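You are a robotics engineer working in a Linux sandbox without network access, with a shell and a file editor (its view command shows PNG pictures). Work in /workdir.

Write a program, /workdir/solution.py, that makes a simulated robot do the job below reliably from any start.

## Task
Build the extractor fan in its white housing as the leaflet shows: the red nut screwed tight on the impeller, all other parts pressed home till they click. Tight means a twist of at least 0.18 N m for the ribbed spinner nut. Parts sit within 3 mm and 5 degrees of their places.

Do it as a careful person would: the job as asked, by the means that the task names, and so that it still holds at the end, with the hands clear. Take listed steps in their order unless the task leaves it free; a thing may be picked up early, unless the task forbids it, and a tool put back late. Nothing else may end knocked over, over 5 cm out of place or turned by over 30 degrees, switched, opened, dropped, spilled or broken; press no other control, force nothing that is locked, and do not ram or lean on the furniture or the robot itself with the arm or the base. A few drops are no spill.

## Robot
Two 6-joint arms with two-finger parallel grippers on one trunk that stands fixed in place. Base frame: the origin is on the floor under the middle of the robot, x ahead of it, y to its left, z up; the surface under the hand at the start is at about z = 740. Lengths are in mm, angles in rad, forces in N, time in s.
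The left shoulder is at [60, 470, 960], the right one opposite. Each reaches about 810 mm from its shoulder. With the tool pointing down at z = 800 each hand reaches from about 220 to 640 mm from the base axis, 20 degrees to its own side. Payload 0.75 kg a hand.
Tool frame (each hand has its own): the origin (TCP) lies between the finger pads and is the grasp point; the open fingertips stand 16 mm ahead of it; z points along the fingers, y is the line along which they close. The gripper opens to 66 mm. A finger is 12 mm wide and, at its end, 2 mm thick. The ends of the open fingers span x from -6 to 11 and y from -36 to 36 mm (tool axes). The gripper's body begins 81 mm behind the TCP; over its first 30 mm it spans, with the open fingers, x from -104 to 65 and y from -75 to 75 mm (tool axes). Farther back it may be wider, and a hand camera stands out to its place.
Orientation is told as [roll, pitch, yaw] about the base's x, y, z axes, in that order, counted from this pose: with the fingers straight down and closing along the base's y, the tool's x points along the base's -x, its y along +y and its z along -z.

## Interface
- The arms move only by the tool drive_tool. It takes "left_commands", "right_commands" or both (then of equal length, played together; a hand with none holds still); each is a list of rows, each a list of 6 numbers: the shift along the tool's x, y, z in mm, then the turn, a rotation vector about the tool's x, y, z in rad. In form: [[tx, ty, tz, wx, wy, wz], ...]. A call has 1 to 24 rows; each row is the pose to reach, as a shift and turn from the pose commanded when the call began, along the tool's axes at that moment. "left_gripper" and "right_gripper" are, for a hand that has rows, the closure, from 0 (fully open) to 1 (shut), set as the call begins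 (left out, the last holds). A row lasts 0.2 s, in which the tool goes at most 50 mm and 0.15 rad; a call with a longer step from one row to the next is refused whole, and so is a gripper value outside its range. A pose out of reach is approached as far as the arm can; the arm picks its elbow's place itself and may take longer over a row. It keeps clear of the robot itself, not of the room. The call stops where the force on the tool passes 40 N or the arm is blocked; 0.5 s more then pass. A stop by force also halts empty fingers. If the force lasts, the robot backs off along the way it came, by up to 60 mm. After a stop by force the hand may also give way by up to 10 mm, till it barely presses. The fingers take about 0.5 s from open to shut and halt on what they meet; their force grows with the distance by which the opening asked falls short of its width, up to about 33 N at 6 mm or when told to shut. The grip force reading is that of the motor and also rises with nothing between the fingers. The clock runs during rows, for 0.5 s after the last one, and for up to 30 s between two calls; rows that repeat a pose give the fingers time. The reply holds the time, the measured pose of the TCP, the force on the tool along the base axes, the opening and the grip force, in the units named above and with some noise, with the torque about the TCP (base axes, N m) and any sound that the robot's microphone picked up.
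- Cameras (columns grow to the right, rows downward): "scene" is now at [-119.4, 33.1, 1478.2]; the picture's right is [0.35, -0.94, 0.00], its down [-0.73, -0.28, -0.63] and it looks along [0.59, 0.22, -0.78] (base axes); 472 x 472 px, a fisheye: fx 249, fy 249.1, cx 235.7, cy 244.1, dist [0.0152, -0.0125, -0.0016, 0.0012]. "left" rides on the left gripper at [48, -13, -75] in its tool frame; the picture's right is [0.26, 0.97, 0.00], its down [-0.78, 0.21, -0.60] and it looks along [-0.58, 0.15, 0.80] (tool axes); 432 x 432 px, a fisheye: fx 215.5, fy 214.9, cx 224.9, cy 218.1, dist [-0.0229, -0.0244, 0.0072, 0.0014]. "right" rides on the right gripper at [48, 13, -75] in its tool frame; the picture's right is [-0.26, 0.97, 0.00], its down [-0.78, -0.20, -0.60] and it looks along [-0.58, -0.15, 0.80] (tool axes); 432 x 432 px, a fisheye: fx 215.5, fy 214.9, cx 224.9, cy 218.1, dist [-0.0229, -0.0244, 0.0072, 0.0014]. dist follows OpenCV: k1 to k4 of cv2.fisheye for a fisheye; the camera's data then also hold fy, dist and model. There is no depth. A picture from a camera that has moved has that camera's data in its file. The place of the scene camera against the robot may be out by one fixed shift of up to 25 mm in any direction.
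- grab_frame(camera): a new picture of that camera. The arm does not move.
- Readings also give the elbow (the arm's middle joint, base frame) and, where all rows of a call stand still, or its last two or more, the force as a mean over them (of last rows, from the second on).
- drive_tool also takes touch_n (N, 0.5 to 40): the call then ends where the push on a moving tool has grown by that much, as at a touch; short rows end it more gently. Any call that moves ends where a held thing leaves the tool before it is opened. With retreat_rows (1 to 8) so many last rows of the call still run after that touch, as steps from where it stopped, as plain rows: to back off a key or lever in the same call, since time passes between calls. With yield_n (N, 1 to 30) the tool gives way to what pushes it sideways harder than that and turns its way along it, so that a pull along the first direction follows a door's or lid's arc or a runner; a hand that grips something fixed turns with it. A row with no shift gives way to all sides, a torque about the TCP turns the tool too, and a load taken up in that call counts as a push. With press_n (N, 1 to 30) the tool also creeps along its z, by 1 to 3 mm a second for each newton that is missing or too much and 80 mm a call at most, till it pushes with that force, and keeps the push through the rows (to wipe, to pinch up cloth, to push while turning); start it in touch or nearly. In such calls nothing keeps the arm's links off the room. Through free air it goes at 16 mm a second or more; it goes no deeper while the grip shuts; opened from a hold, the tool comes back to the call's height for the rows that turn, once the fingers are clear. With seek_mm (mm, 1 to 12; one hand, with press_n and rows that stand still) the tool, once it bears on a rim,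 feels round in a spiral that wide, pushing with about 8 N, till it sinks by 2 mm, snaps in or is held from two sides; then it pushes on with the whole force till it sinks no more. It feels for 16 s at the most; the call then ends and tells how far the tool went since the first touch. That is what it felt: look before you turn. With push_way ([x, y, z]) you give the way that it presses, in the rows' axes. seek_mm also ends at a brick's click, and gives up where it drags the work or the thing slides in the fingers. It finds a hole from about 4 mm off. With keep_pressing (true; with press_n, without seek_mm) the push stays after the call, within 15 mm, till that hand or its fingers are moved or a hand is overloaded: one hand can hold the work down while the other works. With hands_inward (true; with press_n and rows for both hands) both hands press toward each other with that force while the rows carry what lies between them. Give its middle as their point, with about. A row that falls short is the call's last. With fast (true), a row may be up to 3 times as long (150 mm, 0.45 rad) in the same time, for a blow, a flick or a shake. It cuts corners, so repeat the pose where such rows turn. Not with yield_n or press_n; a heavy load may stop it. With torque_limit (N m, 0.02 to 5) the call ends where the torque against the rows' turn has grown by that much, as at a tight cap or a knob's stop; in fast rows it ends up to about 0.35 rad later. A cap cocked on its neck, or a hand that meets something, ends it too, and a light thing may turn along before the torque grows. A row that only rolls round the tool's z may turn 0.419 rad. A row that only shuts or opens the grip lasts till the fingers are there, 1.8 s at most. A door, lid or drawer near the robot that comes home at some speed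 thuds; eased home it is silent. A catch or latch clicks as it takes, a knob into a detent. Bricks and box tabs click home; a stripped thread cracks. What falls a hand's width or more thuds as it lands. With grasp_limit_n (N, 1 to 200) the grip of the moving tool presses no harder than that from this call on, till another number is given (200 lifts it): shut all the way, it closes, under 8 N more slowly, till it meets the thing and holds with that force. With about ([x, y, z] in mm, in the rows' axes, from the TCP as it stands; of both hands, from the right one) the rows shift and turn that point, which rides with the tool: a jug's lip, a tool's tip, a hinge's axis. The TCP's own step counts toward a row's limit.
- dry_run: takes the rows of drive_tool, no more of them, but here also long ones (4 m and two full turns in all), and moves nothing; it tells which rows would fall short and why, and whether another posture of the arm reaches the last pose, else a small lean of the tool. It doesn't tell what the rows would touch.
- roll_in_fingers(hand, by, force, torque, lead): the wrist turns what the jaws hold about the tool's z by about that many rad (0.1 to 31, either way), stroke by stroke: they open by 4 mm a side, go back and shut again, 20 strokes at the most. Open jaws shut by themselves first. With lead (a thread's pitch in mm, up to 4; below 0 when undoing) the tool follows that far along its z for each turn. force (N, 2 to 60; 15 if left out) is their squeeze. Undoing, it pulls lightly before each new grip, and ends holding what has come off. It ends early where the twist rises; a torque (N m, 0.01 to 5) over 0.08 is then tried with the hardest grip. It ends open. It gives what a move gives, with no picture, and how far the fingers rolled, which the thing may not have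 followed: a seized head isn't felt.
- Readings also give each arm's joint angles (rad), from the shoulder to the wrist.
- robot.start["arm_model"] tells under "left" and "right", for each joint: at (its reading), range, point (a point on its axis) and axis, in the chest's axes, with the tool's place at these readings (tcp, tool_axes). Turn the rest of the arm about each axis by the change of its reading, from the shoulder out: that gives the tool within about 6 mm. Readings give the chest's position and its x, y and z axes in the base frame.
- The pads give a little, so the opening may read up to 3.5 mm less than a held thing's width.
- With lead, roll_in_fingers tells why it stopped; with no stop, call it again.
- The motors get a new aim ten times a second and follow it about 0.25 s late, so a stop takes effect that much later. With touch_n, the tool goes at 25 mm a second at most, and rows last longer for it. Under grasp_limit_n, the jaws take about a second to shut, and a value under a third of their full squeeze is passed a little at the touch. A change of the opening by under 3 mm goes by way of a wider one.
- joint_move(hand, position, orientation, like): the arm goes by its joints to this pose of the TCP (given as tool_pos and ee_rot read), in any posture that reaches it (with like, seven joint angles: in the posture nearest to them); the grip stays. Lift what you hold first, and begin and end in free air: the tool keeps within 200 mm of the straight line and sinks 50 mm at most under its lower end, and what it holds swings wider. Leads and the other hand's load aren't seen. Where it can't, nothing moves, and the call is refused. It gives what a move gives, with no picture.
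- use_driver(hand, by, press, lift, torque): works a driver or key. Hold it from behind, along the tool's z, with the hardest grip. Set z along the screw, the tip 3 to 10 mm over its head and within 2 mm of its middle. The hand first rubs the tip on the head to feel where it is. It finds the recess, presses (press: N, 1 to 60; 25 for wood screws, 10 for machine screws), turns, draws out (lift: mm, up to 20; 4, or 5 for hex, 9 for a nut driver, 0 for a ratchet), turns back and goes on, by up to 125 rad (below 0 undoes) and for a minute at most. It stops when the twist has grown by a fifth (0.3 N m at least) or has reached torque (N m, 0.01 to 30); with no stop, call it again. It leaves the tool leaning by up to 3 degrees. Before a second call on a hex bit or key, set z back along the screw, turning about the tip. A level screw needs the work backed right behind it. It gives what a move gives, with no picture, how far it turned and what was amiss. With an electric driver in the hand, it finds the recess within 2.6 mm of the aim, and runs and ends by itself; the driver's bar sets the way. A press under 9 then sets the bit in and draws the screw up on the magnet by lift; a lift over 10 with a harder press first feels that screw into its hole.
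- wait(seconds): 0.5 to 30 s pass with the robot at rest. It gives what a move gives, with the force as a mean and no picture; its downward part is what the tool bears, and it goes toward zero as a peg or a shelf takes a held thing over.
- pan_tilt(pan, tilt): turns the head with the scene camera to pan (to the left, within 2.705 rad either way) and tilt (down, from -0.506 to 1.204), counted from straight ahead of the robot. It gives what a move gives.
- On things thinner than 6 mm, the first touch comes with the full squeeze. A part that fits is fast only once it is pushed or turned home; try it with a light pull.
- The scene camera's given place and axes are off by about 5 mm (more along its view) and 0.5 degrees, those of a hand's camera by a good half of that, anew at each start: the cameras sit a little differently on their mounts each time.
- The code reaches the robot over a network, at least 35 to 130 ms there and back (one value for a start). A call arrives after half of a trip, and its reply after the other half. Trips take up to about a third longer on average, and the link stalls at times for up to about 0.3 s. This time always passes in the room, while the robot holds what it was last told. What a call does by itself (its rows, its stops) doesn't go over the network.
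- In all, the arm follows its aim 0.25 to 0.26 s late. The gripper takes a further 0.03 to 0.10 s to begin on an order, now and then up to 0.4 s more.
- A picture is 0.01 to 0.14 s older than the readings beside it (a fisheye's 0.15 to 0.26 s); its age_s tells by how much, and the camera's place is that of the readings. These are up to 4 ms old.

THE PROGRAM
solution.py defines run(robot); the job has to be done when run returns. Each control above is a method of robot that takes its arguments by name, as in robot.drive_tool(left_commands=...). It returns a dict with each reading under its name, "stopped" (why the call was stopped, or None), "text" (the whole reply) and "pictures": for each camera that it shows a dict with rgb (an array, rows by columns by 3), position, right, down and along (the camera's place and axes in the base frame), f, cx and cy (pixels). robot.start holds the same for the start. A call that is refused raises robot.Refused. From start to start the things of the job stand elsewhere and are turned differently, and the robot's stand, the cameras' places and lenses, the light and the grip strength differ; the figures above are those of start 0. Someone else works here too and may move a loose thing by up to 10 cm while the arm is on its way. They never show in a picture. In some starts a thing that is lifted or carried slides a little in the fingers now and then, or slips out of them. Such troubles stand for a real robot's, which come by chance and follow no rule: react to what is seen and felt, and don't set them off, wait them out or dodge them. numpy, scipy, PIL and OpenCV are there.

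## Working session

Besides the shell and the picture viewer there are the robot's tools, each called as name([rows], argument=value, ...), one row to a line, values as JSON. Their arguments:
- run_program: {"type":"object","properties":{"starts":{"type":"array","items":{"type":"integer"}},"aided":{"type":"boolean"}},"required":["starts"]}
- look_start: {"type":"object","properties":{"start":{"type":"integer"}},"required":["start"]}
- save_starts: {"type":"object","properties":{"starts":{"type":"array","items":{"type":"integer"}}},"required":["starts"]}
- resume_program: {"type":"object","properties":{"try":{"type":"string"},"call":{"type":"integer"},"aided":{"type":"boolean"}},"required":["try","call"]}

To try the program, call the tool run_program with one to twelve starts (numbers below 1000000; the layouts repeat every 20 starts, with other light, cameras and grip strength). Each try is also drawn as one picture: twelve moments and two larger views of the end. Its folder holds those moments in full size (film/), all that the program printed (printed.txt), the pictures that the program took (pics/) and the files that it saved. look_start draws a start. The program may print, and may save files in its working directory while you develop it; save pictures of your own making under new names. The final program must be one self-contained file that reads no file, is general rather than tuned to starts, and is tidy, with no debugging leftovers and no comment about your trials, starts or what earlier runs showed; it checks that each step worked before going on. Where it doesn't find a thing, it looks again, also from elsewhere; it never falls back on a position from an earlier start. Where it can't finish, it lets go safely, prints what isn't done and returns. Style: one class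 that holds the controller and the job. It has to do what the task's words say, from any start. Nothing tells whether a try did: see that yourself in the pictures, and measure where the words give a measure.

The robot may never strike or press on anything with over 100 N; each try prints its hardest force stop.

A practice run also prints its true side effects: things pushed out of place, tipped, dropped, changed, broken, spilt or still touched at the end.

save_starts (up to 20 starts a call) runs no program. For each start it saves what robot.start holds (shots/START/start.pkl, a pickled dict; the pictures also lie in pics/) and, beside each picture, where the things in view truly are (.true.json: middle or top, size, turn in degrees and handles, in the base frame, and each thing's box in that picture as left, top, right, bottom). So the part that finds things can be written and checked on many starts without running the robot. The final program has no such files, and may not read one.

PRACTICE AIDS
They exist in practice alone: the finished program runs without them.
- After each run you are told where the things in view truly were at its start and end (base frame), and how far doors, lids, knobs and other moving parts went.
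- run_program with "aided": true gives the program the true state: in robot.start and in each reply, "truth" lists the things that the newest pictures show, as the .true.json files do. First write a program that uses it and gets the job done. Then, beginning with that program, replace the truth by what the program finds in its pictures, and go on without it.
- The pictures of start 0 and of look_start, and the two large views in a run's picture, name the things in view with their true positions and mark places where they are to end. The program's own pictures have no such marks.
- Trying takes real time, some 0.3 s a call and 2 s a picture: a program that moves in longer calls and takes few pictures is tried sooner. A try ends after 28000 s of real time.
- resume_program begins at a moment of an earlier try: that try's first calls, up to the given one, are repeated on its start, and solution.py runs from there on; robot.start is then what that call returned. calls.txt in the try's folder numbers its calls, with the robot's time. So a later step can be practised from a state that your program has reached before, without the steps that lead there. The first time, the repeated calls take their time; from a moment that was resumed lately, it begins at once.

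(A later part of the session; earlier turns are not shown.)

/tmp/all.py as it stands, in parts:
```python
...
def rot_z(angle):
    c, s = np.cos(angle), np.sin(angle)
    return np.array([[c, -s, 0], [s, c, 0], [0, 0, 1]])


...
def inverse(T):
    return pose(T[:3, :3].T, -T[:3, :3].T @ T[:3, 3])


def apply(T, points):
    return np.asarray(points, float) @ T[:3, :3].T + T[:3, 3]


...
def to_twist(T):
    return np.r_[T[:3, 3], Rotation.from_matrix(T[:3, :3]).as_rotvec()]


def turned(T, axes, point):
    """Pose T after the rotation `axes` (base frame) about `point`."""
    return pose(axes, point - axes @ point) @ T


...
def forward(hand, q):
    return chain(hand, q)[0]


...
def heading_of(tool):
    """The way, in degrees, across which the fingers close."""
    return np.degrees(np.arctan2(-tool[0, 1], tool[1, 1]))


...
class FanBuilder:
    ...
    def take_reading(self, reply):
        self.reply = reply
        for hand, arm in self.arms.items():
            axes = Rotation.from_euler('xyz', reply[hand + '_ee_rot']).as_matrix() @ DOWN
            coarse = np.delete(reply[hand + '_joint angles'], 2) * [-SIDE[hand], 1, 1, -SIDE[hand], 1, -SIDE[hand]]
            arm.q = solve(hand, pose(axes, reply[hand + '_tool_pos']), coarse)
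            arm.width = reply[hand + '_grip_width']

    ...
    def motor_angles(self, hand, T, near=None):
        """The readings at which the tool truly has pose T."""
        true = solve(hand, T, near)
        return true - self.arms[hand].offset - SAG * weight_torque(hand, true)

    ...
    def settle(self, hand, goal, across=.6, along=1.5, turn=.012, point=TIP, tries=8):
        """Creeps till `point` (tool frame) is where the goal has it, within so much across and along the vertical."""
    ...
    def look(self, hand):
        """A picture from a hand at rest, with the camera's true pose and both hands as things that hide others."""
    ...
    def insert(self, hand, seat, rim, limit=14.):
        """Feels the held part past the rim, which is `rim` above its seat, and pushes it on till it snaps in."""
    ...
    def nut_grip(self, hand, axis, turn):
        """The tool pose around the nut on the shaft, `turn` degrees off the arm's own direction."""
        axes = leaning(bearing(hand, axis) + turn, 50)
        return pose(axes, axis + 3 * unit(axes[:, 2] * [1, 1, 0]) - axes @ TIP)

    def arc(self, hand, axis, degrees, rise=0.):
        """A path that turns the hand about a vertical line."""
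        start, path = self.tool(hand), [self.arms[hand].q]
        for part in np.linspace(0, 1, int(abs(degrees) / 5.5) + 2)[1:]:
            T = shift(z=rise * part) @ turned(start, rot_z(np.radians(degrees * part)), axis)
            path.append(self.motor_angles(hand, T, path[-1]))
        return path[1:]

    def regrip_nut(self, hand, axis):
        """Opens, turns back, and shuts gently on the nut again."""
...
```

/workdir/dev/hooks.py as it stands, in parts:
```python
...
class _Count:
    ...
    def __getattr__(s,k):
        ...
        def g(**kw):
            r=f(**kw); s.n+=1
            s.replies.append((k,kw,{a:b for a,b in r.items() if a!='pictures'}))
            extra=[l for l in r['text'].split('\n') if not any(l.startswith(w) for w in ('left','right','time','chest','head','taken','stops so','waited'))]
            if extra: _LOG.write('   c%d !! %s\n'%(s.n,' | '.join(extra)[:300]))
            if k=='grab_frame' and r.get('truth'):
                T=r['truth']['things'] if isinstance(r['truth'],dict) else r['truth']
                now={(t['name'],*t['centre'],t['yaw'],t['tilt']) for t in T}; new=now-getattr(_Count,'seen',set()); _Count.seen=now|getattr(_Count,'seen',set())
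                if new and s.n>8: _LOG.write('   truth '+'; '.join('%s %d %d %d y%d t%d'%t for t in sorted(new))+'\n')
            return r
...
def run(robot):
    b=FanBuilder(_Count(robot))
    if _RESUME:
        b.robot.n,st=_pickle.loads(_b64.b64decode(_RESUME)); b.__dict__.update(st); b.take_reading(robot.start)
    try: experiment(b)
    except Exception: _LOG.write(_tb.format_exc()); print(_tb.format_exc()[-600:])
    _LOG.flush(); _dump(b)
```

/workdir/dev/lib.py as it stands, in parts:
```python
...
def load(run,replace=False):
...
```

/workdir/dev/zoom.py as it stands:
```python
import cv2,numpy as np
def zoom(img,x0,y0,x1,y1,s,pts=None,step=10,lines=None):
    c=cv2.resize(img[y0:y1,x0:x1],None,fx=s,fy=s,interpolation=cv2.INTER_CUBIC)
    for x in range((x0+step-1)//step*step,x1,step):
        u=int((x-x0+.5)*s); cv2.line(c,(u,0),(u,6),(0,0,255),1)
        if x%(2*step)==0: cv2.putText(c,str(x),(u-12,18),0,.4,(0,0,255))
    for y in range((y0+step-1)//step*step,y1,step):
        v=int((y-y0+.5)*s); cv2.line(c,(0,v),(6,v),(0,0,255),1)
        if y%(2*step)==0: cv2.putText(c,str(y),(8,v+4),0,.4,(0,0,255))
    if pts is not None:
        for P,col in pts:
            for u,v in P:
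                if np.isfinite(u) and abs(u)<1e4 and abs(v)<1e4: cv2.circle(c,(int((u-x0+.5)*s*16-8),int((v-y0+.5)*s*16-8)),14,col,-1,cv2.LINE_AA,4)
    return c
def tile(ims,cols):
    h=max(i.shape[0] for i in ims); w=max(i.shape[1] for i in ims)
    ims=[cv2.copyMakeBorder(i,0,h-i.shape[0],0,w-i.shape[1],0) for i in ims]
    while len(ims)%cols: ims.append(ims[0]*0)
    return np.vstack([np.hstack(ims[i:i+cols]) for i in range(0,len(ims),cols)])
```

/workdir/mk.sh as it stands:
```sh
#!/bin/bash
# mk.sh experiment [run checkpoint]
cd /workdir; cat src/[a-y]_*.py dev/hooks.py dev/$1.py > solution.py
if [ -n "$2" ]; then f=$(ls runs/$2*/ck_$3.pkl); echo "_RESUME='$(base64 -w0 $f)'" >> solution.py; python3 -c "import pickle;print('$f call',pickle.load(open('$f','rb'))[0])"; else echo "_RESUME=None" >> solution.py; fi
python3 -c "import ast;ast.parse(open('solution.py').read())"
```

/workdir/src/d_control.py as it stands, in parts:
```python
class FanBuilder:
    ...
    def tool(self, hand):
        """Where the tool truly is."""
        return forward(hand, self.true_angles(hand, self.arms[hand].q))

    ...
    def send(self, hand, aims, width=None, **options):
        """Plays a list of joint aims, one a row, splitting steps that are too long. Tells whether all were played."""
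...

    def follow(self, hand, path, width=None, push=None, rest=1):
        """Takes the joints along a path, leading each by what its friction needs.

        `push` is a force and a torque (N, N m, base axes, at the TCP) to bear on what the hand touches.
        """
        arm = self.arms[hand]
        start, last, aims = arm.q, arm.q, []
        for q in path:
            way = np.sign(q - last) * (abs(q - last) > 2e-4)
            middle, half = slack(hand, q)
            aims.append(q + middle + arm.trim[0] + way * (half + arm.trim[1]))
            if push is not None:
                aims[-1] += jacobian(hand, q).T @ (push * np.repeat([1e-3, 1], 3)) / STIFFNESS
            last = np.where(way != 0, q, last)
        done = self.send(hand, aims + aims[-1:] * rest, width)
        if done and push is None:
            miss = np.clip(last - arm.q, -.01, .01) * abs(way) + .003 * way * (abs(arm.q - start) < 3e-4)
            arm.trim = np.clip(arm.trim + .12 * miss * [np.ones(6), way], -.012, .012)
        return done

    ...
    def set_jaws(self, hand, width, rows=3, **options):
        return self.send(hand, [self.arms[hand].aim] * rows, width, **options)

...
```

```bash
cd /workdir && ls runs/020_start0 runs/019_start0 && cat runs/020_start0/printed.txt | head -20; cut -c1-200 runs/020_start0/log.txt | grep -v picture | head -80
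```

```text
runs/019_start0:
calls.txt
ck_s28.pkl
ck_s34.pkl
ck_s43.pkl
dump.pkl
film
film.png
log.txt
pics
printed.txt
solution.py

runs/020_start0:
calls.txt
dump.pkl
film
film.png
log.txt
pics
printed.txt
solution.py
933.8 c652 settled right 1 [-0.13 -0.   -1.16  1.77 -1.29  0.23]
   c656 !! heard: pop
938.8 c656 t 0.00 -0.49 23.20 30.40 [  0.4   -0.68   5.57  11.43 -12.01  -3.59] [-0.8  -0.71 -0.01] [0.17, -0.34, -0.17]
   truth fan cover 512 -214 761 y-115 t0; fan impeller 580 1 801 y-97 t0; fan motor 580 0 786 y-63 t0; grille slat 502 326 760 y-85 t0; grille slat 530 329 760 y-85 t0; grille slat 558 331 760 y-85 t0
   c659 !! heard: snap
941.0 c659 t 2.50 2.47 23.20 29.90 [ 1.29  2.52 -4.48 -3.43 -0.75  3.52] [-0.33 -0.7   0.17] [-0.05, -0.04, 0.22]
942.0 c660 t 5.00 4.72 22.80 30.20 [ 0.67  1.49  0.02  6.31 -5.74 -0.56] [-0.62 -0.64  0.14] [-0.04, 0.0, 0.19]
   truth fan impeller 581 2 801 y-98 t0; fan motor 580 0 786 y-64 t0; ribbed spinner nut 580 0 822 y-90 t0
944.1 c663 t 7.50 7.43 22.80 29.40 [-0.82  4.82 -5.49 11.72 -0.9  -6.34] [-1.1  -0.76  0.18] [-0.05, 0.07, 0.24]
945.1 c664 t 10.00 9.75 22.80 29.20 [ -0.23   2.51   0.45  17.46  -8.29 -10.63] [-1.18 -0.69  0.11] [0.16, -0.09, 0.15]
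   truth fan impeller 581 2 801 y-100 t0; fan motor 580 0 786 y-66 t0; ribbed spinner nut 580 0 822 y-94 t0
947.3 c667 t 12.50 11.65 22.80 29.40 [  2.72   0.79   3.07   4.26 -16.7    9.06] [-1.37 -0.77  0.12] [0.04, -0.11, 0.16]
   c668 !! heard: pop
948.3 c668 t 15.00 14.55 22.80 29.30 [  2.66   6.06  -6.23   5.13 -11.45   3.22] [-1.79 -1.76  0.28] [0.06, -0.03, 0.18]
   c669 !! heard: snap
   truth fan impeller 581 2 801 y-103 t0; fan motor 580 0 786 y-69 t0; ribbed spinner nut 580 0 822 y-99 t0
950.5 c671 t 17.50 17.21 22.80 29.90 [  1.82   5.79  -3.91  11.86 -14.34  -7.56] [-2.07 -1.41  0.38] [-0.06, 0.11, 0.16]
951.5 c672 t 20.00 19.51 22.80 29.80 [  1.56   5.61  -2.03  13.89 -18.99  -6.23] [-2.5  -1.16  0.39] [-0.24, 0.03, 0.08]
   truth fan impeller 581 2 801 y-106 t0; fan motor 580 0 786 y-71 t0; ribbed spinner nut 580 0 822 y-103 t0
953.7 c675 t 22.50 21.75 22.80 29.50 [  3.46   1.4    4.86   2.12 -27.2    6.82] [-2.22 -0.85 -0.36] [-0.06, 0.01, 0.15]
954.7 c676 t 25.00 24.78 23.20 29.50 [  0.48   3.23   8.31  34.9  -34.8  -30.25] [-2.45 -1.09  0.36] [0.04, 0.02, 0.1]
   truth fan impeller 581 2 801 y-108 t0; fan motor 580 0 786 y-73 t0; ribbed spinner nut 580 0 822 y-108 t0
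956.8 c679 t 27.50 26.79 23.20 29.50 [  2.45  -0.88  13.21   3.95 -38.75   6.53] [-2.24 -0.41 -0.5 ] [-0.17, 0.13, 0.13]
957.8 c680 t 30.00 29.56 23.20 30.00 [  1.21   1.36   9.07   6.   -35.08   3.55] [-2.34 -0.74 -0.35] [-0.34, 0.19, 0.07]
   truth fan impeller 581 2 801 y-110 t0; fan motor 580 0 786 y-75 t0; ribbed spinner nut 580 0 822 y-112 t0
960.1 c683 t 32.50 32.00 23.20 30.00 [  0.63   1.08   6.45  -5.63 -27.51  17.43] [-2.32 -0.22 -0.57] [-0.37, 0.22, 0.04]
961.1 c684 t 35.00 34.37 23.20 30.10 [  1.21   1.55   6.16 -20.54 -28.43  35.39] [-2.41 -0.38 -0.6 ] [0.01, -0.02, 0.11]
   truth fan impeller 581 2 801 y-113 t0; fan motor 580 0 786 y-77 t0; ribbed spinner nut 580 0 822 y-116 t0
963.3 c687 t 37.50 36.99 23.20 30.10 [  0.76   4.83  -1.4  -21.55 -19.72  33.96] [-2.83 -0.51 -0.3 ] [0.05, -0.18, 0.13]
964.2 c688 t 40.00 39.64 23.20 30.70 [ -0.69   1.53   6.46 -21.64 -27.56  34.43] [-2.57  0.04 -0.35] [0.0, -0.21, 0.12]
   truth fan impeller 581 2 801 y-116 t0; fan motor 580 0 786 y-80 t0; ribbed spinner nut 580 0 822 y-121 t0
966.4 c691 t 42.50 42.26 23.20 31.00 [ -1.83   1.24   4.79 -12.11 -24.82  25.71] [-2.55  0.1  -0.53] [0.16, -0.19, 0.34]
967.4 c692 t 45.00 44.77 23.20 30.50 [ -1.89   1.45   4.9  -16.99 -23.5   29.39] [-2.65  0.44 -0.25] [-0.04, 0.04, 0.21]
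   truth fan impeller 581 2 801 y-119 t0; fan motor 580 0 786 y-83 t0; ribbed spinner nut 580 0 822 y-125 t0
969.6 c695 t 47.50 47.22 23.20 30.60 [ -2.02   1.95   2.3  -13.25 -18.98  26.57] [-2.72  0.63 -0.25] [-0.03, 0.01, 0.19]
970.6 c696 t 50.00 49.69 23.20 30.50 [ -2.27   1.85   0.97  -8.58 -15.87  22.91] [-2.69  0.89 -0.27] [0.09, -0.15, 0.22]
   truth fan impeller 581 1 801 y-123 t0; fan motor 580 0 786 y-86 t0; ribbed spinner nut 580 0 822 y-130 t0
972.8 c699 t 52.50 52.09 23.20 31.20 [-2.49  3.47 -4.59  0.91 -8.99 14.42] [-2.81  1.09 -0.21] [-0.04, -0.05, 0.26]
973.8 c700 t 55.00 54.53 23.20 31.10 [ -0.47  -1.74  10.66 -30.41 -22.38  47.64] [-2.44  1.1  -0.65] [0.0, -0.03, 0.24]
   truth fan impeller 581 1 801 y-126 t0; fan motor 580 0 786 y-90 t0; ribbed spinner nut 580 0 822 y-134 t0
976.0 c703 t 57.50 56.85 23.20 31.10 [ -0.65  -0.34   6.23 -23.29 -17.23  43.95] [-2.62  1.27 -0.67] [-0.03, -0.05, 0.27]
```

View /workdir/start0/pics/000_scene.png

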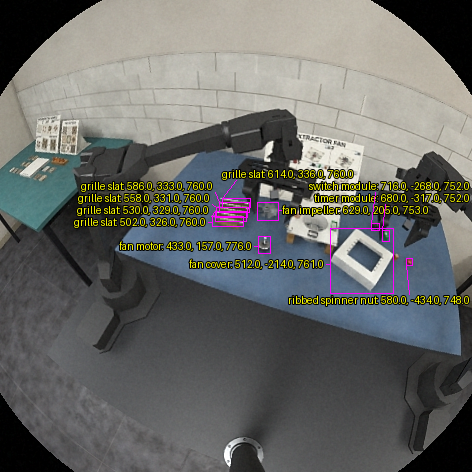

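```bash
cd /workdir && python3 -c "
import pickle,sys
sys.path.insert(0,'dev')
d=pickle.load(open('runs/020_start0/dump.pkl','rb'))
k,kw,r=d['replies'][-3]
print(k,r.keys())
print(r['text'])
for k,kw,r in d['replies'][::-1]:
    if k=='grab_frame':
        print(r['truth']); break
"; cat dev/e6.py; cat dev/lib.py | head -80
```

```text
wait dict_keys(['stopped', 'text', 'time', 'left_tool_pos', 'left_ee_rot', 'left_force', 'left_mean force', 'left_moment', 'left_grip_width', 'left_finger_force', 'left_joint angles', 'left_elbow', 'right_tool_pos', 'right_ee_rot', 'right_force', 'right_mean force', 'right_moment', 'right_grip_width', 'right_finger_force', 'right_joint angles', 'right_elbow', 'chest position', 'chest axes', 'head pan, tilt', 'stops so far', 'truth'])
time: 974.9
left_tool_pos: [533.5, 84.0, 880.6]
left_ee_rot: [-0.015, -0.754, -1.245]
left_force: [-0.9, 0.8, -0.4]
left_mean force: [-0.08, -0.01, -0.02]
left_moment: [0.0, -0.02, -0.02]
left_grip_width: 66.0
left_finger_force: 0.1
left_joint angles: [0.534, 0.67, 0.0, 1.358, 0.815, 0.681, -1.257]
left_elbow: [261.0, 352.0, 1158.3]
right_tool_pos: [569.4, 6.8, 837.7]
right_ee_rot: [0.075, -0.832, 0.29]
right_force: [-11.5, -12.4, 11.2]
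right_mean force: [-10.82, -13.16, 10.94]
right_moment: [-0.08, -0.01, 0.17]
right_grip_width: 23.2
right_finger_force: 31.0
right_joint angles: [0.846, 0.974, 0.0, 0.962, -0.698, 0.534, 1.012]
right_elbow: [246.9, -259.0, 1078.9]
chest position: [-0.3, -0.1, 959.9]
chest axes: [[1.0, 0.0, 0.0003], [0.0, 1.0, 0.0001], [-0.0003, -0.0001, 1.0]]
head pan, tilt: [0.361, 0.894]
stops so far: 1, the hardest at 40 N
[{'name': 'fan impeller', 'centre': [581.0, 1.0, 801.0], 'size': [91.0, 93.0, 26.0], 'yaw': -126.0, 'tilt': 0, 'foot_top_z': [788.0, 814.0]}, {'name': 'fan motor', 'centre': [580.0, 0.0, 786.0], 'size': [42.0, 42.0, 72.0], 'yaw': -90.0, 'tilt': 0, 'foot_top_z': [750.0, 822.0]}, {'name': 'ribbed spinner nut', 'centre': [580.0, 0.0, 822.0], 'size': [26.0, 26.0, 16.0], 'yaw': -134.0, 'tilt': 0, 'foot_top_z': [814.0, 830.0]}, {'name': 'timer module', 'centre': [680.0, -317.0, 752.0], 'size': [16.0, 40.0, 25.0], 'yaw': -70.0, 'tilt': 0, 'foot_top_z': [740.0, 765.0]}, {'name': 'switch module', 'centre': [716.0, -268.0, 752.0], 'size': [28.0, 18.0, 24.0], 'yaw': -90.0, 'tilt': 0, 'foot_top_z': [740.0, 764.0]}, {'name': 'fan cover', 'centre': [512.0, -214.0, 761.0], 'size': [184.0, 184.0, 42.0], 'yaw': -115.0, 'tilt': 0, 'foot_top_z': [740.0, 782.0]}, {'name': 'grille slat', 'centre': [502.0, 326.0, 760.0], 'size': [127.0, 5.0, 20.0], 'yaw': -85.0, 'tilt': 0, 'foot_top_z': [750.0, 770.0]}, {'name': 'grille slat', 'centre': [530.0, 329.0, 760.0], 'size': [127.0, 5.0, 20.0], 'yaw': -85.0, 'tilt': 0, 'foot_top_z': [750.0, 770.0]}, {'name': 'grille slat', 'centre': [558.0, 331.0, 760.0], 'size': [127.0, 5.0, 20.0], 'yaw': -85.0, 'tilt': 0, 'foot_top_z': [750.0, 770.0]}, {'name': 'grille slat', 'centre': [586.0, 333.0, 760.0], 'size': [127.0, 5.0, 20.0], 'yaw': -85.0, 'tilt': 0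, 'foot_top_z': [750.0, 770.0]}, {'name': 'grille slat', 'centre': [614.0, 336.0, 760.0], 'size': [127.0, 5.0, 20.0], 'yaw': -85.0, 'tilt': 0, 'foot_top_z': [750.0, 770.0]}, {'name': 'leaflet', 'centre': [835.0, 65.0, 873.0], 'size': [420.0, 193.0, 265.0], 'yaw': -82.0, 'tilt': 0, 'foot_top_z': [740.0, 1005.0]}, {'name': 'slat stand', 'centre': [558.0, 331.0, 748.0], 'size': [100.0, 140.0, 17.0], 'yaw': -85.0, 'tilt': 0, 'foot_top_z': [740.0, 757.0]}]
def experiment(b):
    b.learn_arms(); b.fr=[]
    for h in HANDS:
        s=SIDE[h]
        for c,R in (([400,s*300,1000],leaning(-10*s,-10)),([470,s*380,980],leaning(-10*s,0)),([400,s*250,1000],leaning(-50*s,-10))):
            b.travel(h,pose(R,c)); b.look(h)
        for c,R in (([575,0,890],leaning(-42*s,38)),([575,s*60,890],leaning(-90*s,50)),([450,s*200,890],leaning(-30*s,35)),([400,s*400,870],leaning(0,20)),([700,s*350,870],leaning(0,45)),([560,s*330,870],leaning(-90*s,40))):
            b.travel(h,pose(R,c)); a=b.motor_angles(h,pose(R,c)); back=np.array([.02,.07,.04,.03,.04,.03])
            for sg in (1,-1,1,-1):
                k=np.array([1,1,1,1,1,1])*sg
                b.send(h,[a-back*k,a-back*k,a-back*k/2,a,a]); b.fr.append((h,k,a,b.arms[h].q.copy()))
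        b.travel(h,b.rest_pose(h))
import sys,glob,pickle,os
sys.path.insert(0,'/workdir/dev')
open('/tmp/all.py','w').write(''.join(open(f).read() for f in sorted(glob.glob('/workdir/src/[a-y]_*.py'))));exec(compile(open('/tmp/all.py').read(),'/tmp/all.py','exec'))
from zoom import tile
np.set_printoptions(precision=2,suppress=True,linewidth=200,legacy='1.25')
def load(run,replace=False):
    d=pickle.load(open(glob.glob(f'/workdir/runs/{run}*')[0]+'/dump.pkl','rb'))
    P=[Record(**p) for p in d['pics']]
    for p in P: p.rgb=p.rgb.astype(np.float32)
    b=FanBuilder.__new__(FanBuilder); b.__dict__.update(d['state']); d['b']=b
    if replace:
        for p in P:
            if hasattr(p,'hand'): p.tool=forward(p.hand,b.true_angles(p.hand,p.q)); p.pose=p.tool@b.arms[p.hand].mount
    return P,d
def view(p,centre,half,size=400,up=(0,0,1),marks=(),gain=1.):
    """pinhole crop looking at centre, half-size in mm, upright"""
    eye=p.pose[:3,3]; z=unit(np.asarray(centre,float)-eye); x=unit(np.cross(z,up)); y=np.cross(z,x); dist=norm(np.asarray(centre)-eye)
    u=(np.arange(size)+.5-size/2)/(size/2)*half
    X=np.asarray(centre)+u[None,:,None]*x+u[:,None,None]*y
    uv=project(p,X).astype(np.float32)
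    im=cv2.remap(p.rgb,uv[...,0],uv[...,1],cv2.INTER_CUBIC)
    im=np.clip(255*(np.clip(im,0,255)/255)**(1/gain),0,255).astype(np.uint8)[...,::-1].copy()
    for pts,col in marks:
        d=np.asarray(pts)-eye
        if not len(d): continue
        d=d/(d@z)[:,None]*dist
        for a,b in zip(d@x,d@y):
            if abs(a)<half and abs(b)<half: cv2.circle(im,(int((a/half+1)*size/2*16-8),int((b/half+1)*size/2*16-8)),12,col,-1,cv2.LINE_AA,4)
    cv2.putText(im,'%s%d d%d'%(getattr(p,'hand','s')[0],getattr(p,'index',0),dist),(2,12),0,.45,(0,255,255))
    return im
def show(ims,cols,name='a'): cv2.imwrite(f'/workdir/v/{name}.png',tile(ims,cols))
def outline(p,model,T,col=(0,255,0),blockers=(),spacing=2.):
    return (apply(T,edge_points(p,model,T,blockers,spacing).points),col)
def crop_ray(p,centre,half,u,v,size=400):
    eye=p.pose[:3,3]; z=unit(np.asarray(centre,float)-eye); x=unit(np.cross(z,(0,0,1))); y=np.cross(z,x)
    return eye,unit(np.asarray(centre)+((u%size)/size*2-1)*half*x+((v%size)/size*2-1)*half*y-eye)
def tri(rs):
    A=sum(np.eye(3)-np.outer(d,d) for e,d in rs); b=sum((np.eye(3)-np.outer(d,d))@e for e,d in rs); X=np.linalg.solve(A,b)
    return X,np.array([norm(np.cross(X-e,d)) for e,d in rs])
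def on_axis(ray,xy,r=0.):
    """height where the ray meets the near side of a vertical cylinder (r=0: the axis)"""
    e,d=ray; t=(np.asarray(xy)-e[:2])@d[:2]/(d[:2]@d[:2])-r/norm(d[:2]); return (e+t*d)[2]
def on_z(ray,z):
    e,d=ray; return e+d*(z-e[2])/d[2]
def fit_dims(make,x0,pics,T,spread,free=None,reaches=(3,2,1.5,1.5),cam=.003,blockers=(),hold=2.):
    """fits model dimensions (dict) with the pose and small camera turns"""
    x=dict(x0); free=list(x) if free is None else free; pics=[Record(**vars(p)) for p in pics]; told=[p.pose.copy() for p in pics]; T0=T.copy()
    for reach in reaches:
        m=make(x); E=[match_edges(p,edge_points(p,m,T,blockers,2.),reach) for p in pics]
        rows=[];res=[];W=[]; n=len(free)+6+3*len(pics)
        for i,(p,e) in enumerate(zip(pics,E)):
            err=edge_error(p,e,T); J=np.zeros((len(err),n))
            for k,key in enumerate(free):
                e2=edge_points(p,make({**x,key:x[key]+.15}),T,blockers,.25); e1=edge_points(p,m,T,blockers,.25)
                from scipy.spatial import cKDTree
                f=lambda ee:(lambda j:((ee.pixels[j]-e.pixels)*e.normal).sum(1))(cKDTree(np.c_[ee.points,ee.normal*3,ee.colour*3]).query(np.c_[e.points,e.normal*3,e.colour*3])[1])
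                J[:,k]=np.clip((f(e2)-f(e1))/.15,-4,4)
            for k in range(6): J[:,len(free)+k]=(err-edge_error(p,e,T@from_twist(np.eye(6)[k]*1e-4)))/1e-4
            for k in range(3):
                q=Record(**vars(p)); q.pose=p.pose@from_twist(np.eye(6)[3+k]*1e-4); J[:,len(free)+6+3*i+k]=(err-edge_error(q,e,T))/1e-4
            rows.append(J);res.append(err);W.append(e.weight/(1+(err/(reach/3))**2))
        J=np.vstack(rows);r=np.concatenate(res);W=np.concatenate(W)
        sp=np.r_[[hold]*len(free),np.maximum(spread,1e-6),[cam]*3*len(pics)]
        cur=np.r_[[x[k]-x0[k] for k in free],to_twist(inverse(T0)@T),np.concatenate([to_twist(inverse(a)@p.pose)[3:] for a,p in zip(told,pics)])]
        Hs=J.T@(J*W[:,None])+np.diag(sp**-2.); dx=np.linalg.solve(Hs,J.T@(W*r)-cur/sp**2)
        for k,key in enumerate(free): x[key]+=dx[k]
        T=T@from_twist(dx[len(free):len(free)+6])
        for i,p in enumerate(pics): p.pose=p.pose@from_twist(np.r_[0,0,0,dx[len(free)+6+3*i:][:3]])
    sd=np.sqrt(np.diag(np.linalg.inv(Hs)))
    print(' '.join('%s=%.2f(%.2f)'%(k,x[k],s) for k,s in zip(free,sd)),'| at',T[:3,3],'yaw %.1f'%np.degrees(yaw_of(T)),'rms %.2f'%np.sqrt((W*r*r).sum()/W.sum()))
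    return x,T,pics
def ortho(p,T,x0,x1,y0,y1,s,z=0.,gain=1.,grid=10):
    xs=np.arange(x1,x0,-1/s); ys=np.arange(y1,y0,-1/s); Y,X=np.meshgrid(ys,xs)
    uv=project(p,apply(T,np.stack([X,Y,np.full_like(X,z)],-1))).astype(np.float32)
    im=cv2.remap(p.rgb,uv[...,0],uv[...,1],cv2.INTER_CUBIC); im=(255*(np.clip(im,0,255)/255)**(1/gain)).astype(np.uint8)[...,::-1].copy()
    if grid:
        for x in range(int(np.ceil(x0/grid))*grid,int(x1)+1,grid):
            for y in range(int(np.ceil(y0/grid))*grid,int(y1)+1,grid): cv2.circle(im,(int(round((y1-y)*s)),int(round((x1-x)*s))),2 if x==0 or y==0 else 1,(0,0,255),-1)
    return im
import json
```

View /workdir/runs/020_start0/film.png

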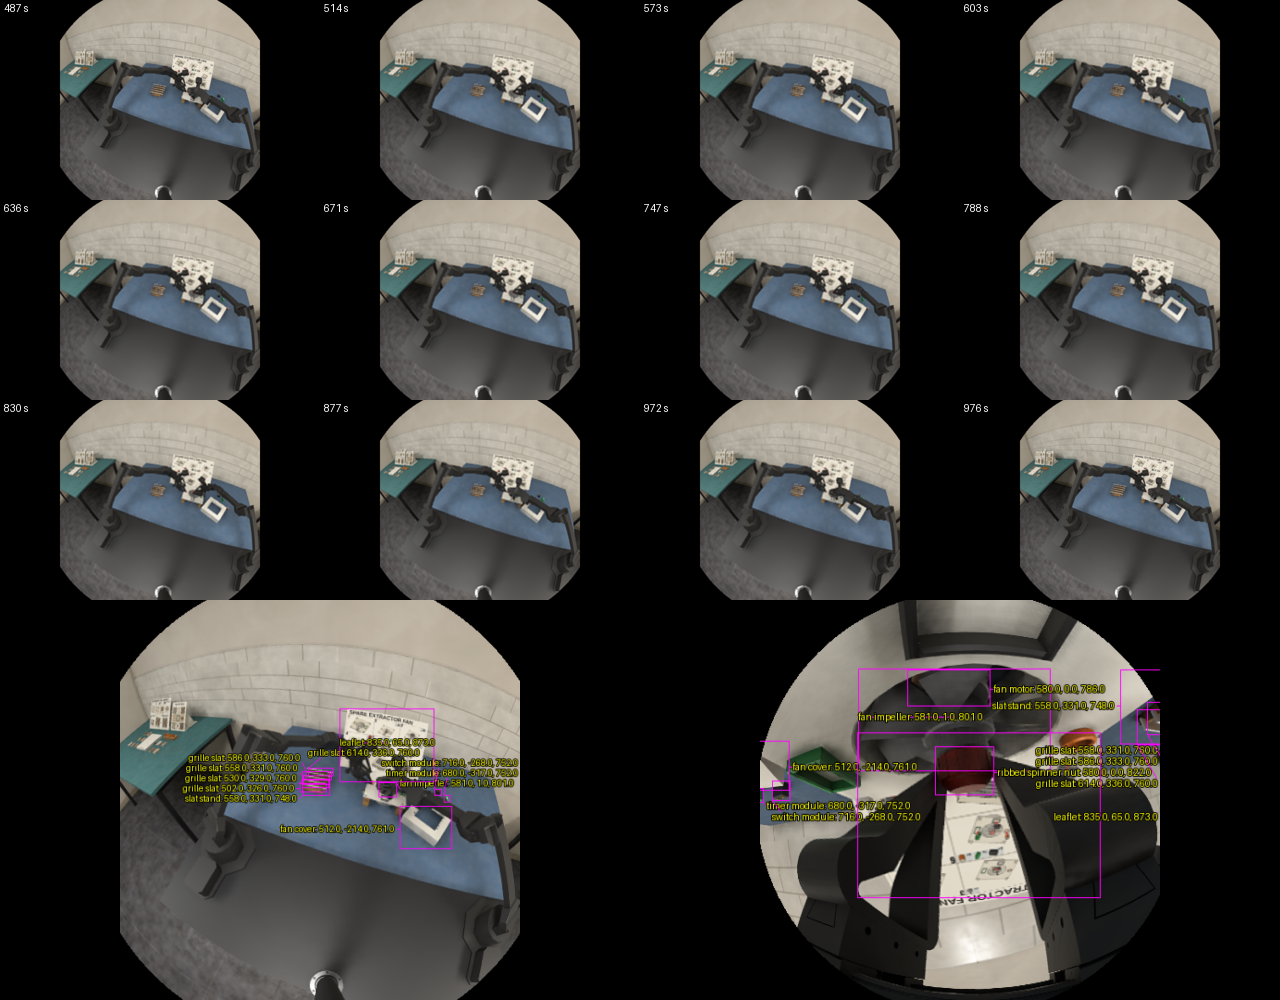

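```bash
cd /workdir && python3 - <<'E'
import re
p='src/d_control.py'; s=open(p).read()
s=s.replace("def follow(self, hand, path, width=None, push=None, rest=1):","def follow(self, hand, path, width=None, push=None, rest=1, **options):")
s=s.replace("done = self.send(hand, aims + aims[-1:] * rest, width)","done = self.send(hand, aims + aims[-1:] * rest, width, **options)")
open(p,'w').write(s)
p='dev/hooks.py'; s=open(p).read()
s=s.replace("""'; '.join('%s %d %d %d y%d t%d'%t for t in sorted(new))""","""'; '.join('%s %d %d %d y%d t%d'%((t[0].replace('fan ','').replace(' module','').replace('ribbed spinner ','').replace('grille ',''),)+t[1:]) for t in sorted(new))""")
s=s.replace("    if _RESUME:\n","    if _RESUME:\n        _Count.seen={(t['name'],*t['centre'],t['yaw'],t['tilt']) for t in robot.start.get('truth') or []}\n")
open(p,'w').write(s)
E
cat > dev/e7.py <<'E'
def experiment(b):
    h='right'; arm=b.arms[h]
    axis=apply(b.housing,(0,0,12))
    down=lambda f:np.array([0,0,-f,0,0,0.])
    b.look(h)
    for lim in (.15,.22,.3,.4,.5):
        b.regrip_nut(h,axis)
        b.follow(h,[arm.q],push=down(4))
        b.set_jaws(h,0,2,grasp_limit_n=15)
        b.follow(h,[arm.q],push=down(7))
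        b.set_jaws(h,0,2,grasp_limit_n=200)
        b.note('gripped',arm.width); b.look(h)
        start=b.tool(h); h0=heading_of(start)
        path=b.arc(h,axis,-55)
        ok=b.follow(h,path,push=down(7),torque_limit=lim)
        r=b.reply
        b.note('t',lim,ok,h0-heading_of(b.tool(h)),arm.width,(path[-1]-arm.q)*1e3,(b.tool(h)-start)[:3,3],r['right_moment'])
        b.look(h)
        b.set_jaws(h,34,2)
        b.look(h)
E
./mk.sh e7 019 s34
```

```text
runs/019_start0/ck_s34.pkl call 649
```

resume_program(try="019_start0", call=649, aided=true)

```text
start 0: the program ran to its end; ended at 1027 s after 87 calls; force stops 0; side effects: wf rotor is still touched; picture: runs/021_start0/film.png
truly, at the start (base frame, mm): fan impeller middle [629.0, 205.0, 753.0], turned -88.0 degrees; fan motor middle [433.0, 157.0, 776.0], turned -91.0 degrees; ribbed spinner nut middle [580.0, -434.0, 748.0], turned -77.0 degrees; capacitor middle [575.0, -363.0, 752.0], turned -86.0 degrees; timer module middle [680.0, -317.0, 752.0], turned -70.0 degrees; switch module middle [716.0, -268.0, 752.0], turned -90.0 degrees; fan cover middle [512.0, -214.0, 761.0], turned -115.0 degrees; grille slat middle [502.0, 326.0, 760.0], turned -85.0 degrees; grille slat middle [530.0, 329.0, 760.0], turned -85.0 degrees; grille slat middle [558.0, 331.0, 760.0], turned -85.0 degrees; grille slat middle [586.0, 333.0, 760.0], turned -85.0 degrees; grille slat middle [614.0, 336.0, 760.0], turned -85.0 degrees
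truly, at the end (base frame, mm): fan impeller middle [582.0, 0.0, 801.0], turned -175.0 degrees; fan motor middle [580.0, 0.0, 786.0], turned -139.0 degrees; ribbed spinner nut middle [580.0, 0.0, 822.0], turned 170.0 degrees; timer module middle [680.0, -317.0, 752.0], turned -70.0 degrees; switch module middle [716.0, -268.0, 752.0], turned -90.0 degrees; fan cover middle [512.0, -214.0, 761.0], turned -115.0 degrees; grille slat middle [502.0, 326.0, 760.0], turned -85.0 degrees; grille slat middle [530.0, 329.0, 760.0], turned -85.0 degrees; grille slat middle [558.0, 331.0, 760.0], turned -85.0 degrees; grille slat middle [586.0, 333.0, 760.0], turned -85.0 degrees; grille slat middle [614.0, 336.0, 760.0], turned -85.0 degrees; leaflet middle [835.0, 65.0, 873.0], turned -82.0 degrees; slat stand middle [558.0, 331.0, 748.0], turned -85.0 degrees
```

```bash
cd /workdir && grep -v picture runs/021*/log.txt | tr -s ' ' | cut -c1-220
```

```text
935.0 c654 settled right 1 [ 0.48 -0.56 1.11 1.64 -1.69 0.55]
 c658 !! heard: pop
 c659 !! heard: snap
940.8 c659 gripped 22.80
 truth impeller 580 2 801 y-97 t0; motor 580 0 786 y-63 t0; nut 580 0 822 y-86 t0
 c662 !! stopped in row 11 (right hand): the torque grew by the amount asked; the commanded pose is now the measured one
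946.2 c662 stopped stopped in row 11 (right hand): the torque grew by the amount asked; the commanded pose is now the measured one
947.1 c663 t 0.15 False 44.58 23.20 [ 45.02 41.14 -70.11 -235.75 127.03 364.36] [-1.58 0.14 0.55] [-0.14, 0.06, 0.02]
 truth impeller 581 2 801 y-119 t0; motor 580 0 786 y-84 t0; nut 580 0 822 y-126 t0
958.0 c674 settled right 4 [ 0.32 -0.22 1.58 1.24 -1.48 0.62]
963.8 c679 gripped 22.80
 truth impeller 581 1 801 y-119 t0
 c682 !! heard: pop | stopped in row 3 (right hand): the torque grew by the amount asked; the commanded pose is now the measured one
966.0 c682 stopped stopped in row 3 (right hand): the torque grew by the amount asked; the commanded pose is now the measured one
966.8 c683 t 0.22 False 1.43 23.20 [ 239.18 -47.06 99.01 -1570.14 -152.16 2213.54] [-0.63 0.14 0.96] [0.04, 0.18, 0.16]
 truth impeller 581 2 802 y-115 t0; motor 580 0 787 y-80 t0; nut 580 0 823 y-126 t0
973.1 c691 settled right 1 [ 0.02 -0.16 0.36 1.29 -0.71 0.11]
 c695 !! heard: snap
 c696 !! heard: pop
979.5 c696 gripped 22.80
 c697 !! heard: snap
 truth impeller 581 2 801 y-116 t0; motor 580 0 786 y-82 t0; nut 580 0 822 y-127 t0
984.4 c699 t 0.30 True 54.69 24.40 [-2.03 5.93 -8.37 -4.71 -6.91 14.99] [-2.27 0.29 -0.14] [0.16, -0.17, 0.32]
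 truth impeller 582 1 801 y-145 t0; motor 580 0 786 y-110 t0; nut 580 0 822 y-160 t0
 truth impeller 581 1 801 y-146 t0
992.5 c707 settled right 1 [ 0.11 -0.3 0.29 1.1 0.12 0.46]
998.5 c712 gripped 24.00
1004.2 c715 t 0.40 True 54.84 23.60 [-2.19 2.39 -6.48 2.01 -4.99 4.75] [-1.41 0.31 -1.21] [0.07, -0.18, 0.32]
 truth impeller 582 0 801 y-161 t0; motor 580 0 786 y-126 t0; nut 580 0 822 y-176 t0
1012.8 c723 settled right 1 [ 0.45 0.31 0.46 1.43 -0.25 0.28]
1018.5 c728 gripped 22.80
1023.5 c731 t 0.50 True 55.04 23.20 [-2.79 3.01 -7. 7.73 -5.17 -4.36] [-2.37 1.07 -0.61] [0.15, -0.02, 0.15]
 truth impeller 582 0 801 y-175 t0; motor 580 0 786 y-139 t0; nut 580 0 822 y170 t0
```

```bash
cd /workdir && python3 - <<'E'
import pickle,glob
for run in ('018','019'):
    d=pickle.load(open(glob.glob(f'runs/{run}*')[0]+'/dump.pkl','rb'))
    out=[]
    for k,kw,r in d['replies']:
        if 'heard' in r['text']: out.append([l for l in r['text'].split('\n') if 'heard' in l][0][7:])
        if k=='grab_frame':
            T={t['name']:t for t in r['truth']}
            g=lambda n:T[n]['yaw'] if n in T else float('nan')
            n,m,i=g('ribbed spinner nut'),g('fan motor'),g('fan impeller')
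            s='n%.0f m%.0f i%.0f d%.0f z%s'%(n,m,i,(n-m+180)%360-180,T.get('ribbed spinner nut',{}).get('foot_top_z',[0])[0])
            if not out or out[-1]!=s: out.append(s)
    print(run,' | '.join(out))
E
sed -n '/^def experiment/,/^_RESUME/p' runs/019_start0/solution.py | head -30 | cut -c1-200
```

```text
018 n-70 m-63 i-66 d-7 z837.0 | n-71 m-63 i-66 d-8 z822.0 | n-143 m-63 i-66 d-80 z821.0 | n111 m-63 i-66 d174 z821.0 | n-12 m-63 i-66 d51 z821.0
019 n-70 m-63 i-66 d-7 z820.0 | n123 m-63 i-66 d-174 z820.0 | n-57 m-63 i-66 d6 z819.0 | n145 m-63 i-66 d-152 z819.0 | n-28 m-63 i-66 d35 z818.0 | n156 m-63 i-66 d-141 z817.0 | n-16 m-63 i-66 d47 z817.0 | n171 m-63 i-66 d-126 z816.0 | n29 m-63 i-66 d92 z816.0 | n-102 m-63 i-66 d-39 z815.0 | n80 m-63 i-97 d143 z815.0 | n33 m-63 i-97 d96 z814.0 | n-15 m-63 i-97 d48 z814.0 | n-74 m-63 i-97 d-11 z814.0 | n-89 m-65 i-98 d-24 z814.0 | pop | n-119 m-88 i-122 d-31 z814.0 | snap | n-124 m-90 i-125 d-34 z814.0 | n-126 m-91 i-126 d-35 z814.0 | n-127 m-93 i-128 d-34 z814.0 | n-129 m-94 i-129 d-35 z814.0 | n-132 m-96 i-131 d-36 z814.0 | n-134 m-97 i-133 d-37 z814.0 | pop | n-177 m-139 i-175 d-38 z815.0 | snap | n151 m-172 i152 d-37 z814.0
def experiment(b):
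    h='right'; arm=b.arms[h]
    axis=apply(b.housing,(0,0,13))
    for k in range(44):
        axis[2]=b.housing[2,3]+9+max(3,8-k*.2)
        b.regrip_nut(h,axis); w=arm.width
        path=b.arc(h,axis,-64); b.follow(h,path,push=np.array([0,0,-2.,0,0,0]))
        b.note('stroke',k,w,arm.width,(path[-1]-arm.q)*1e3,apply(b.tool(h),TIP)-axis,b.reply['right_moment'][2])
        if k%3==0 or k>30: b.look(h)
        if k in (28,34,43): b.note('checkpoint','s%d'%k)
_RESUME='gASVVDUAAAAAAABNeQF9lCiMBGFybXOUfZQojARsZWZ0lIwFdHlwZXOUjA9TaW1wbGVOYW1lc3BhY2WUk5QpUpR9lCiMBm9mZnNldJSMFm51bXB5Ll9jb3JlLm11bHRpYXJyYXmUjAxfcmVjb25zdHJ1Y3SUk5SMBW51bXB5lIwHbmRhcnJheZSTlEsAhZR
```

```bash
cd /workdir && cat >> dev/hooks.py <<'E'
def _nut(b,h='right'):
    T={t['name']:t for t in b.robot.grab_frame(camera=h).get('truth') or []}
    g=lambda n:T[n]['yaw'] if n in T else float('nan')
    n,m,i=g('ribbed spinner nut'),g('fan motor'),g('fan impeller')
    return 'n%.0f m%.0f i%.0f D%.0f z%s'%(n,m,i,(n-m+180)%360-180,T.get('ribbed spinner nut',{}).get('foot_top_z',[0])[0])
E
cat > dev/e7.py <<'E'
def experiment(b):
    h='right'; arm=b.arms[h]
    axis=apply(b.housing,(0,0,12))
    down=lambda f:np.array([0,0,-f,0,0,0.])
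    for t0,deg,f,rows,fast in ((32,-50,4,9,0),(0,-30,4,6,0),(0,-30,4,2,1),(32,-30,4,2,1),(0,-30,4,2,1),(0,-30,10,6,0),(32,-30,10,6,0),(0,-30,10,2,1),(0,-30,0,6,0),(0,-30,4,24,0)):
        b.set_jaws(h,34,2)
        goal=b.nut_grip(h,axis,t0); tool=b.tool(h)
        b.follow(h,b.arc(h,axis,heading_of(goal)-heading_of(tool),(goal-tool)[2,3]))
        b.settle(h,goal,1.,1.,.02,tries=5)
        b.set_jaws(h,0,2,grasp_limit_n=7.5)
        b.follow(h,[arm.q],push=down(min(f,4)))
        b.set_jaws(h,0,2,grasp_limit_n=200)
        w=arm.width; before=_nut(b)
        start=b.tool(h); h0=heading_of(start); path=[arm.q]
        for k in range(rows): path.append(b.motor_angles(h,turned(start,rot_z(np.radians(deg*(k+1)/rows)),axis),path[-1]))
        if fast:
            send=b.send
            def quick(hand,aims,width=None,**o):
                back=inverse(forward(h,arm.aim))
                b.take_reading(b.robot.drive_tool(right_commands=[to_twist(back@forward(h,a)).tolist() for a in aims],fast=True)); arm.aim=aims[-1]
                return True
            b.send=quick
        b.follow(h,path[1:],push=down(f))
        if fast: del b.send
        r=b.reply
        b.note('t',(t0,deg,f,rows),h0-heading_of(b.tool(h)),w,arm.width,(path[-1]-arm.q)*1e3,r['right_moment'],before,'->',_nut(b))
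E
./mk.sh e7 019 s34
```

```text
runs/019_start0/ck_s34.pkl call 649
```

resume_program(try="019_start0", call=649, aided=true)

```text
start 0: the program ran to its end; ended at 1059 s after 116 calls; force stops 1, the hardest at 40 N; side effects: none; picture: runs/022_start0/film.png
truly, at the start (base frame, mm): fan impeller middle [629.0, 205.0, 753.0], turned -88.0 degrees; fan motor middle [433.0, 157.0, 776.0], turned -91.0 degrees; ribbed spinner nut middle [580.0, -434.0, 748.0], turned -77.0 degrees; capacitor middle [575.0, -363.0, 752.0], turned -86.0 degrees; timer module middle [680.0, -317.0, 752.0], turned -70.0 degrees; switch module middle [716.0, -268.0, 752.0], turned -90.0 degrees; fan cover middle [512.0, -214.0, 761.0], turned -115.0 degrees; grille slat middle [502.0, 326.0, 760.0], turned -85.0 degrees; grille slat middle [530.0, 329.0, 760.0], turned -85.0 degrees; grille slat middle [558.0, 331.0, 760.0], turned -85.0 degrees; grille slat middle [586.0, 333.0, 760.0], turned -85.0 degrees; grille slat middle [614.0, 336.0, 760.0], turned -85.0 degrees
truly, at the end (base frame, mm): fan impeller middle [581.0, 0.0, 801.0], turned 165.0 degrees; fan motor middle [580.0, 0.0, 786.0], turned -160.0 degrees; ribbed spinner nut middle [580.0, 0.0, 822.0], turned 148.0 degrees; timer module middle [680.0, -317.0, 752.0], turned -70.0 degrees; switch module middle [716.0, -268.0, 752.0], turned -90.0 degrees; fan cover middle [512.0, -214.0, 761.0], turned -115.0 degrees; grille slat middle [502.0, 326.0, 760.0], turned -85.0 degrees; grille slat middle [530.0, 329.0, 760.0], turned -85.0 degrees; grille slat middle [558.0, 331.0, 760.0], turned -85.0 degrees; grille slat middle [586.0, 333.0, 760.0], turned -85.0 degrees; grille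 slat middle [614.0, 336.0, 760.0], turned -85.0 degrees; leaflet middle [835.0, 65.0, 873.0], turned -82.0 degrees; slat stand middle [558.0, 331.0, 748.0], turned -85.0 degrees
```

```bash
cd /workdir && grep -v -E "picture|truth|settled" runs/022*/log.txt | tr -s ' ' | cut -c1-220
```

```text
944.4 c662 t (32, -50, 4, 9) 49.65 23.20 23.20 [ -0.11 3.35 0.13 -26.49 -10.12 35.21] [0.07, 0.0, 0.28] n-89 m-65 i-98 D-24 z814.0 -> n-127 m-85 i-119 D-42 z814.0
954.1 c671 t (0, -30, 4, 6) 29.33 24.00 23.60 [ 0.96 2.87 -4.21 -7.94 3.71 19.34] [0.06, -0.01, 0.29] n-127 m-85 i-119 D-42 z814.0 -> n-136 m-88 i-123 D-48 z814.0
 c680 !! heard: snap
964.8 c681 t (0, -30, 4, 2) 29.51 24.40 23.20 [ 0.35 0.58 1.03 -5.83 -1.3 18.11] [0.09, 0.09, 0.33] n-136 m-88 i-123 D-48 z814.0 -> n-142 m-94 i-129 D-48 z814.0
 c691 !! stopped in row 2 (right hand): the held thing left the tool; the commanded pose is now the measured one
978.1 c691 stopped stopped in row 2 (right hand): the held thing left the tool; the commanded pose is now the measured one
980.4 c695 t (32, -30, 4, 2) 29.67 0.00 0.00 [ -4.59 8.38 -12.29 -11.88 -3.73 9.13] [-0.03, 0.15, 0.02] n-142 m-94 i-129 D-48 z814.0 -> n-142 m-94 i-129 D-48 z814.0
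991.0 c706 t (0, -30, 4, 2) 29.94 24.40 24.40 [ -0.07 7.35 -13.96 3.5 7.67 -9.25] [0.32, 0.03, 0.29] n-142 m-94 i-129 D-48 z814.0 -> n-165 m-117 i-152 D-48 z814.0
1004.7 c718 t (0, -30, 10, 6) 29.49 23.20 24.40 [ -4.1 4.28 -11.02 1. -2.13 9.25] [0.19, -0.18, 0.34] n-165 m-117 i-151 D-48 z814.0 -> n-169 m-120 i-155 D-49 z814.0
 c726 !! heard: pop | stopped in row 6 (right hand): the force on the tool passed its limit at 40 N (the readings are from after the stop); the commanded pose is now the measured one
1015.7 c726 stopped stopped in row 6 (right hand): the force on the tool passed its limit at 40 N (the readings are from after the stop); the commanded pose is now the measured one
1016.5 c728 t (32, -30, 10, 6) 17.98 23.20 23.20 [ 60.78 -8.01 27.47 -647.45 -142.22 790.26] [-0.23, 0.08, 0.16] n-168 m-120 i-155 D-48 z814.0 -> n171 m-137 i-172 D-52 z815.0
 c734 !! heard: snap
1026.4 c738 t (0, -30, 10, 2) 30.02 24.00 24.40 [ -1.12 7.74 -15.63 7.39 5.44 -12.41] [0.44, -0.07, 0.32] n171 m-137 i-172 D-52 z814.0 -> n148 m-160 i165 D-52 z814.0
1041.0 c751 t (0, -30, 0, 6) 3.92 0.00 0.00 [ 131.71 101. -182.29 -2071.11 429.82 2324.9 ] [-0.05, 0.15, 0.23] n148 m-160 i165 D-52 z814.0 -> n148 m-160 i165 D-52 z814.0
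1058.5 c765 t (0, -30, 4, 24) -6.83 0.00 0.00 [ 167.14 -405.17 797.2 569.79 -808.77 -370.96] [-0.01, 0.13, 0.15] n148 m-160 i165 D-52 z814.0 -> n148 m-160 i165 D-52 z814.0
```

```bash
cd /workdir && grep -E "heard|settled" runs/022*/log.txt | tr -s ' ' | cut -c1-120; python3 - <<'E'
import pickle,numpy as np
d=pickle.load(open('runs/022_start0/dump.pkl','rb'))
for i,(k,kw,r) in enumerate(d['replies']):
    if 681<=650+i<=692 or 738<=650+i<=750:
        if 'right_tool_pos' in r: print(650+i,k,len(kw.get('right_commands',[])),r['right_tool_pos'],r['right_ee_rot'],r['right_grip_width'],r['right_joint angles'][4:])
E
```

```text
938.0 c656 settled right 5 [-0.67 -0.19 -1.63 0.32 -0.28 -0.12]
948.4 c665 settled right 1 [ 0.43 0.6 0.74 0.73 -0.32 -0.16]
959.6 c675 settled right 2 [-0.61 0.91 0.14 0.42 -0.05 0.2 ]
 c680 !! heard: snap
974.2 c688 settled right 5 [-0.73 -0.54 -0.67 0.2 0.14 0.14]
985.7 c700 settled right 3 [-0.57 -0.27 -0.47 -0.22 0.31 -0.14]
998.2 c712 settled right 4 [ 0.23 -0.49 -0.07 -0.13 0.24 0.24]
1010.2 c721 settled right 1 [ 0.29 0.54 0.05 -0.8 -0.03 0.63]
 c726 !! heard: pop | stopped in row 6 (right hand): the force on the tool passed its limit at 40 N (the readings are fr
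1021.2 c732 settled right 2 [ 0.83 -0.94 -0.28 -0.17 -0.02 -0.64]
 c734 !! heard: snap
1034.9 c745 settled right 5 [ 5.14 -1.79 -9.8 -3.48 0.84 -2.36]
1050.4 c758 settled right 5 [ 2.26 15.73 -47.69 -9.6 7.85 -25.33]
682 drive_tool 2 [566.5, 6.5, 828.1] [0.06, -0.852, 0.176] 34.0 [-0.834, 0.641, 1.22]
683 drive_tool 13 [579.9, -5.7, 841.8] [-0.033, -0.855, 1.269] 34.0 [0.808, 0.656, -1.162]
684 drive_tool 2 [581.7, -2.4, 841.0] [-0.014, -0.876, 1.257] 34.0 [0.841, 0.66, -1.18]
685 drive_tool 2 [580.0, -2.4, 837.0] [0.019, -0.876, 1.221] 34.0 [0.855, 0.658, -1.173]
686 drive_tool 2 [581.6, -1.5, 842.6] [0.0, -0.887, 1.246] 34.0 [0.859, 0.663, -1.187]
687 drive_tool 2 [580.5, -3.9, 835.6] [0.011, -0.875, 1.229] 34.0 [0.855, 0.656, -1.18]
688 drive_tool 2 [580.9, -2.1, 838.8] [-0.003, -0.883, 1.248] 34.0 [0.862, 0.656, -1.196]
689 drive_tool 2 [580.6, 2.3, 845.2] [-0.009, -0.899, 1.26] 20.0 [0.874, 0.661, -1.204]
690 drive_tool 2 [580.7, 3.2, 845.7] [-0.003, -0.899, 1.249] 17.6 [0.871, 0.656, -1.192]
691 drive_tool 2 [580.4, 4.6, 849.0] [-0.009, -0.902, 1.257] 0.0 [0.869, 0.658, -1.192]
692 joint_move 0 [580.3, 4.6, 849.1] [-0.01, -0.901, 1.255] 0.0 [0.866, 0.658, -1.189]
739 drive_tool 2 [568.2, 7.8, 838.2] [0.087, -0.883, 0.171] 34.4 [-0.881, 0.599, 1.26]
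740 drive_tool 8 [568.2, -1.2, 842.6] [0.042, -0.986, 0.67] 34.4 [-0.531, 0.051, 0.574]
741 drive_tool 2 [567.3, -0.8, 842.6] [0.054, -0.984, 0.663] 34.4 [-0.442, 0.049, 0.49]
742 drive_tool 2 [566.2, -0.1, 842.8] [0.066, -0.975, 0.651] 34.4 [-0.302, 0.059, 0.358]
743 drive_tool 2 [566.7, 1.1, 845.8] [0.051, -0.972, 0.677] 34.4 [-0.171, 0.075, 0.211]
744 drive_tool 2 [575.1, -5.9, 848.9] [0.078, -0.96, 0.649] 34.4 [0.126, 0.101, -0.079]
745 drive_tool 2 [571.4, -0.4, 851.4] [0.092, -0.96, 0.675] 34.4 [0.405, 0.122, -0.372]
746 drive_tool 2 [574.6, -1.1, 854.4] [0.099, -0.963, 0.663] 0.0 [0.401, 0.126, -0.365]
747 drive_tool 2 [573.6, -2.6, 861.0] [0.15, -0.986, 0.635] 0.0 [0.817, 0.117, -0.771]
748 drive_tool 2 [573.5, -2.8, 861.0] [0.15, -0.986, 0.635] 0.0 [0.817, 0.117, -0.77]
750 drive_tool 7 [568.6, 1.9, 875.0] [0.26, -1.024, 0.467] 0.0 [0.99, 0.031, -0.85]
```

```bash
cd /workdir && ls -t v | head -40 | tr '\n' ' '; ls runs/00[2-9]*/ | grep -i -E "leaf" 
```

```text
a.png 
```

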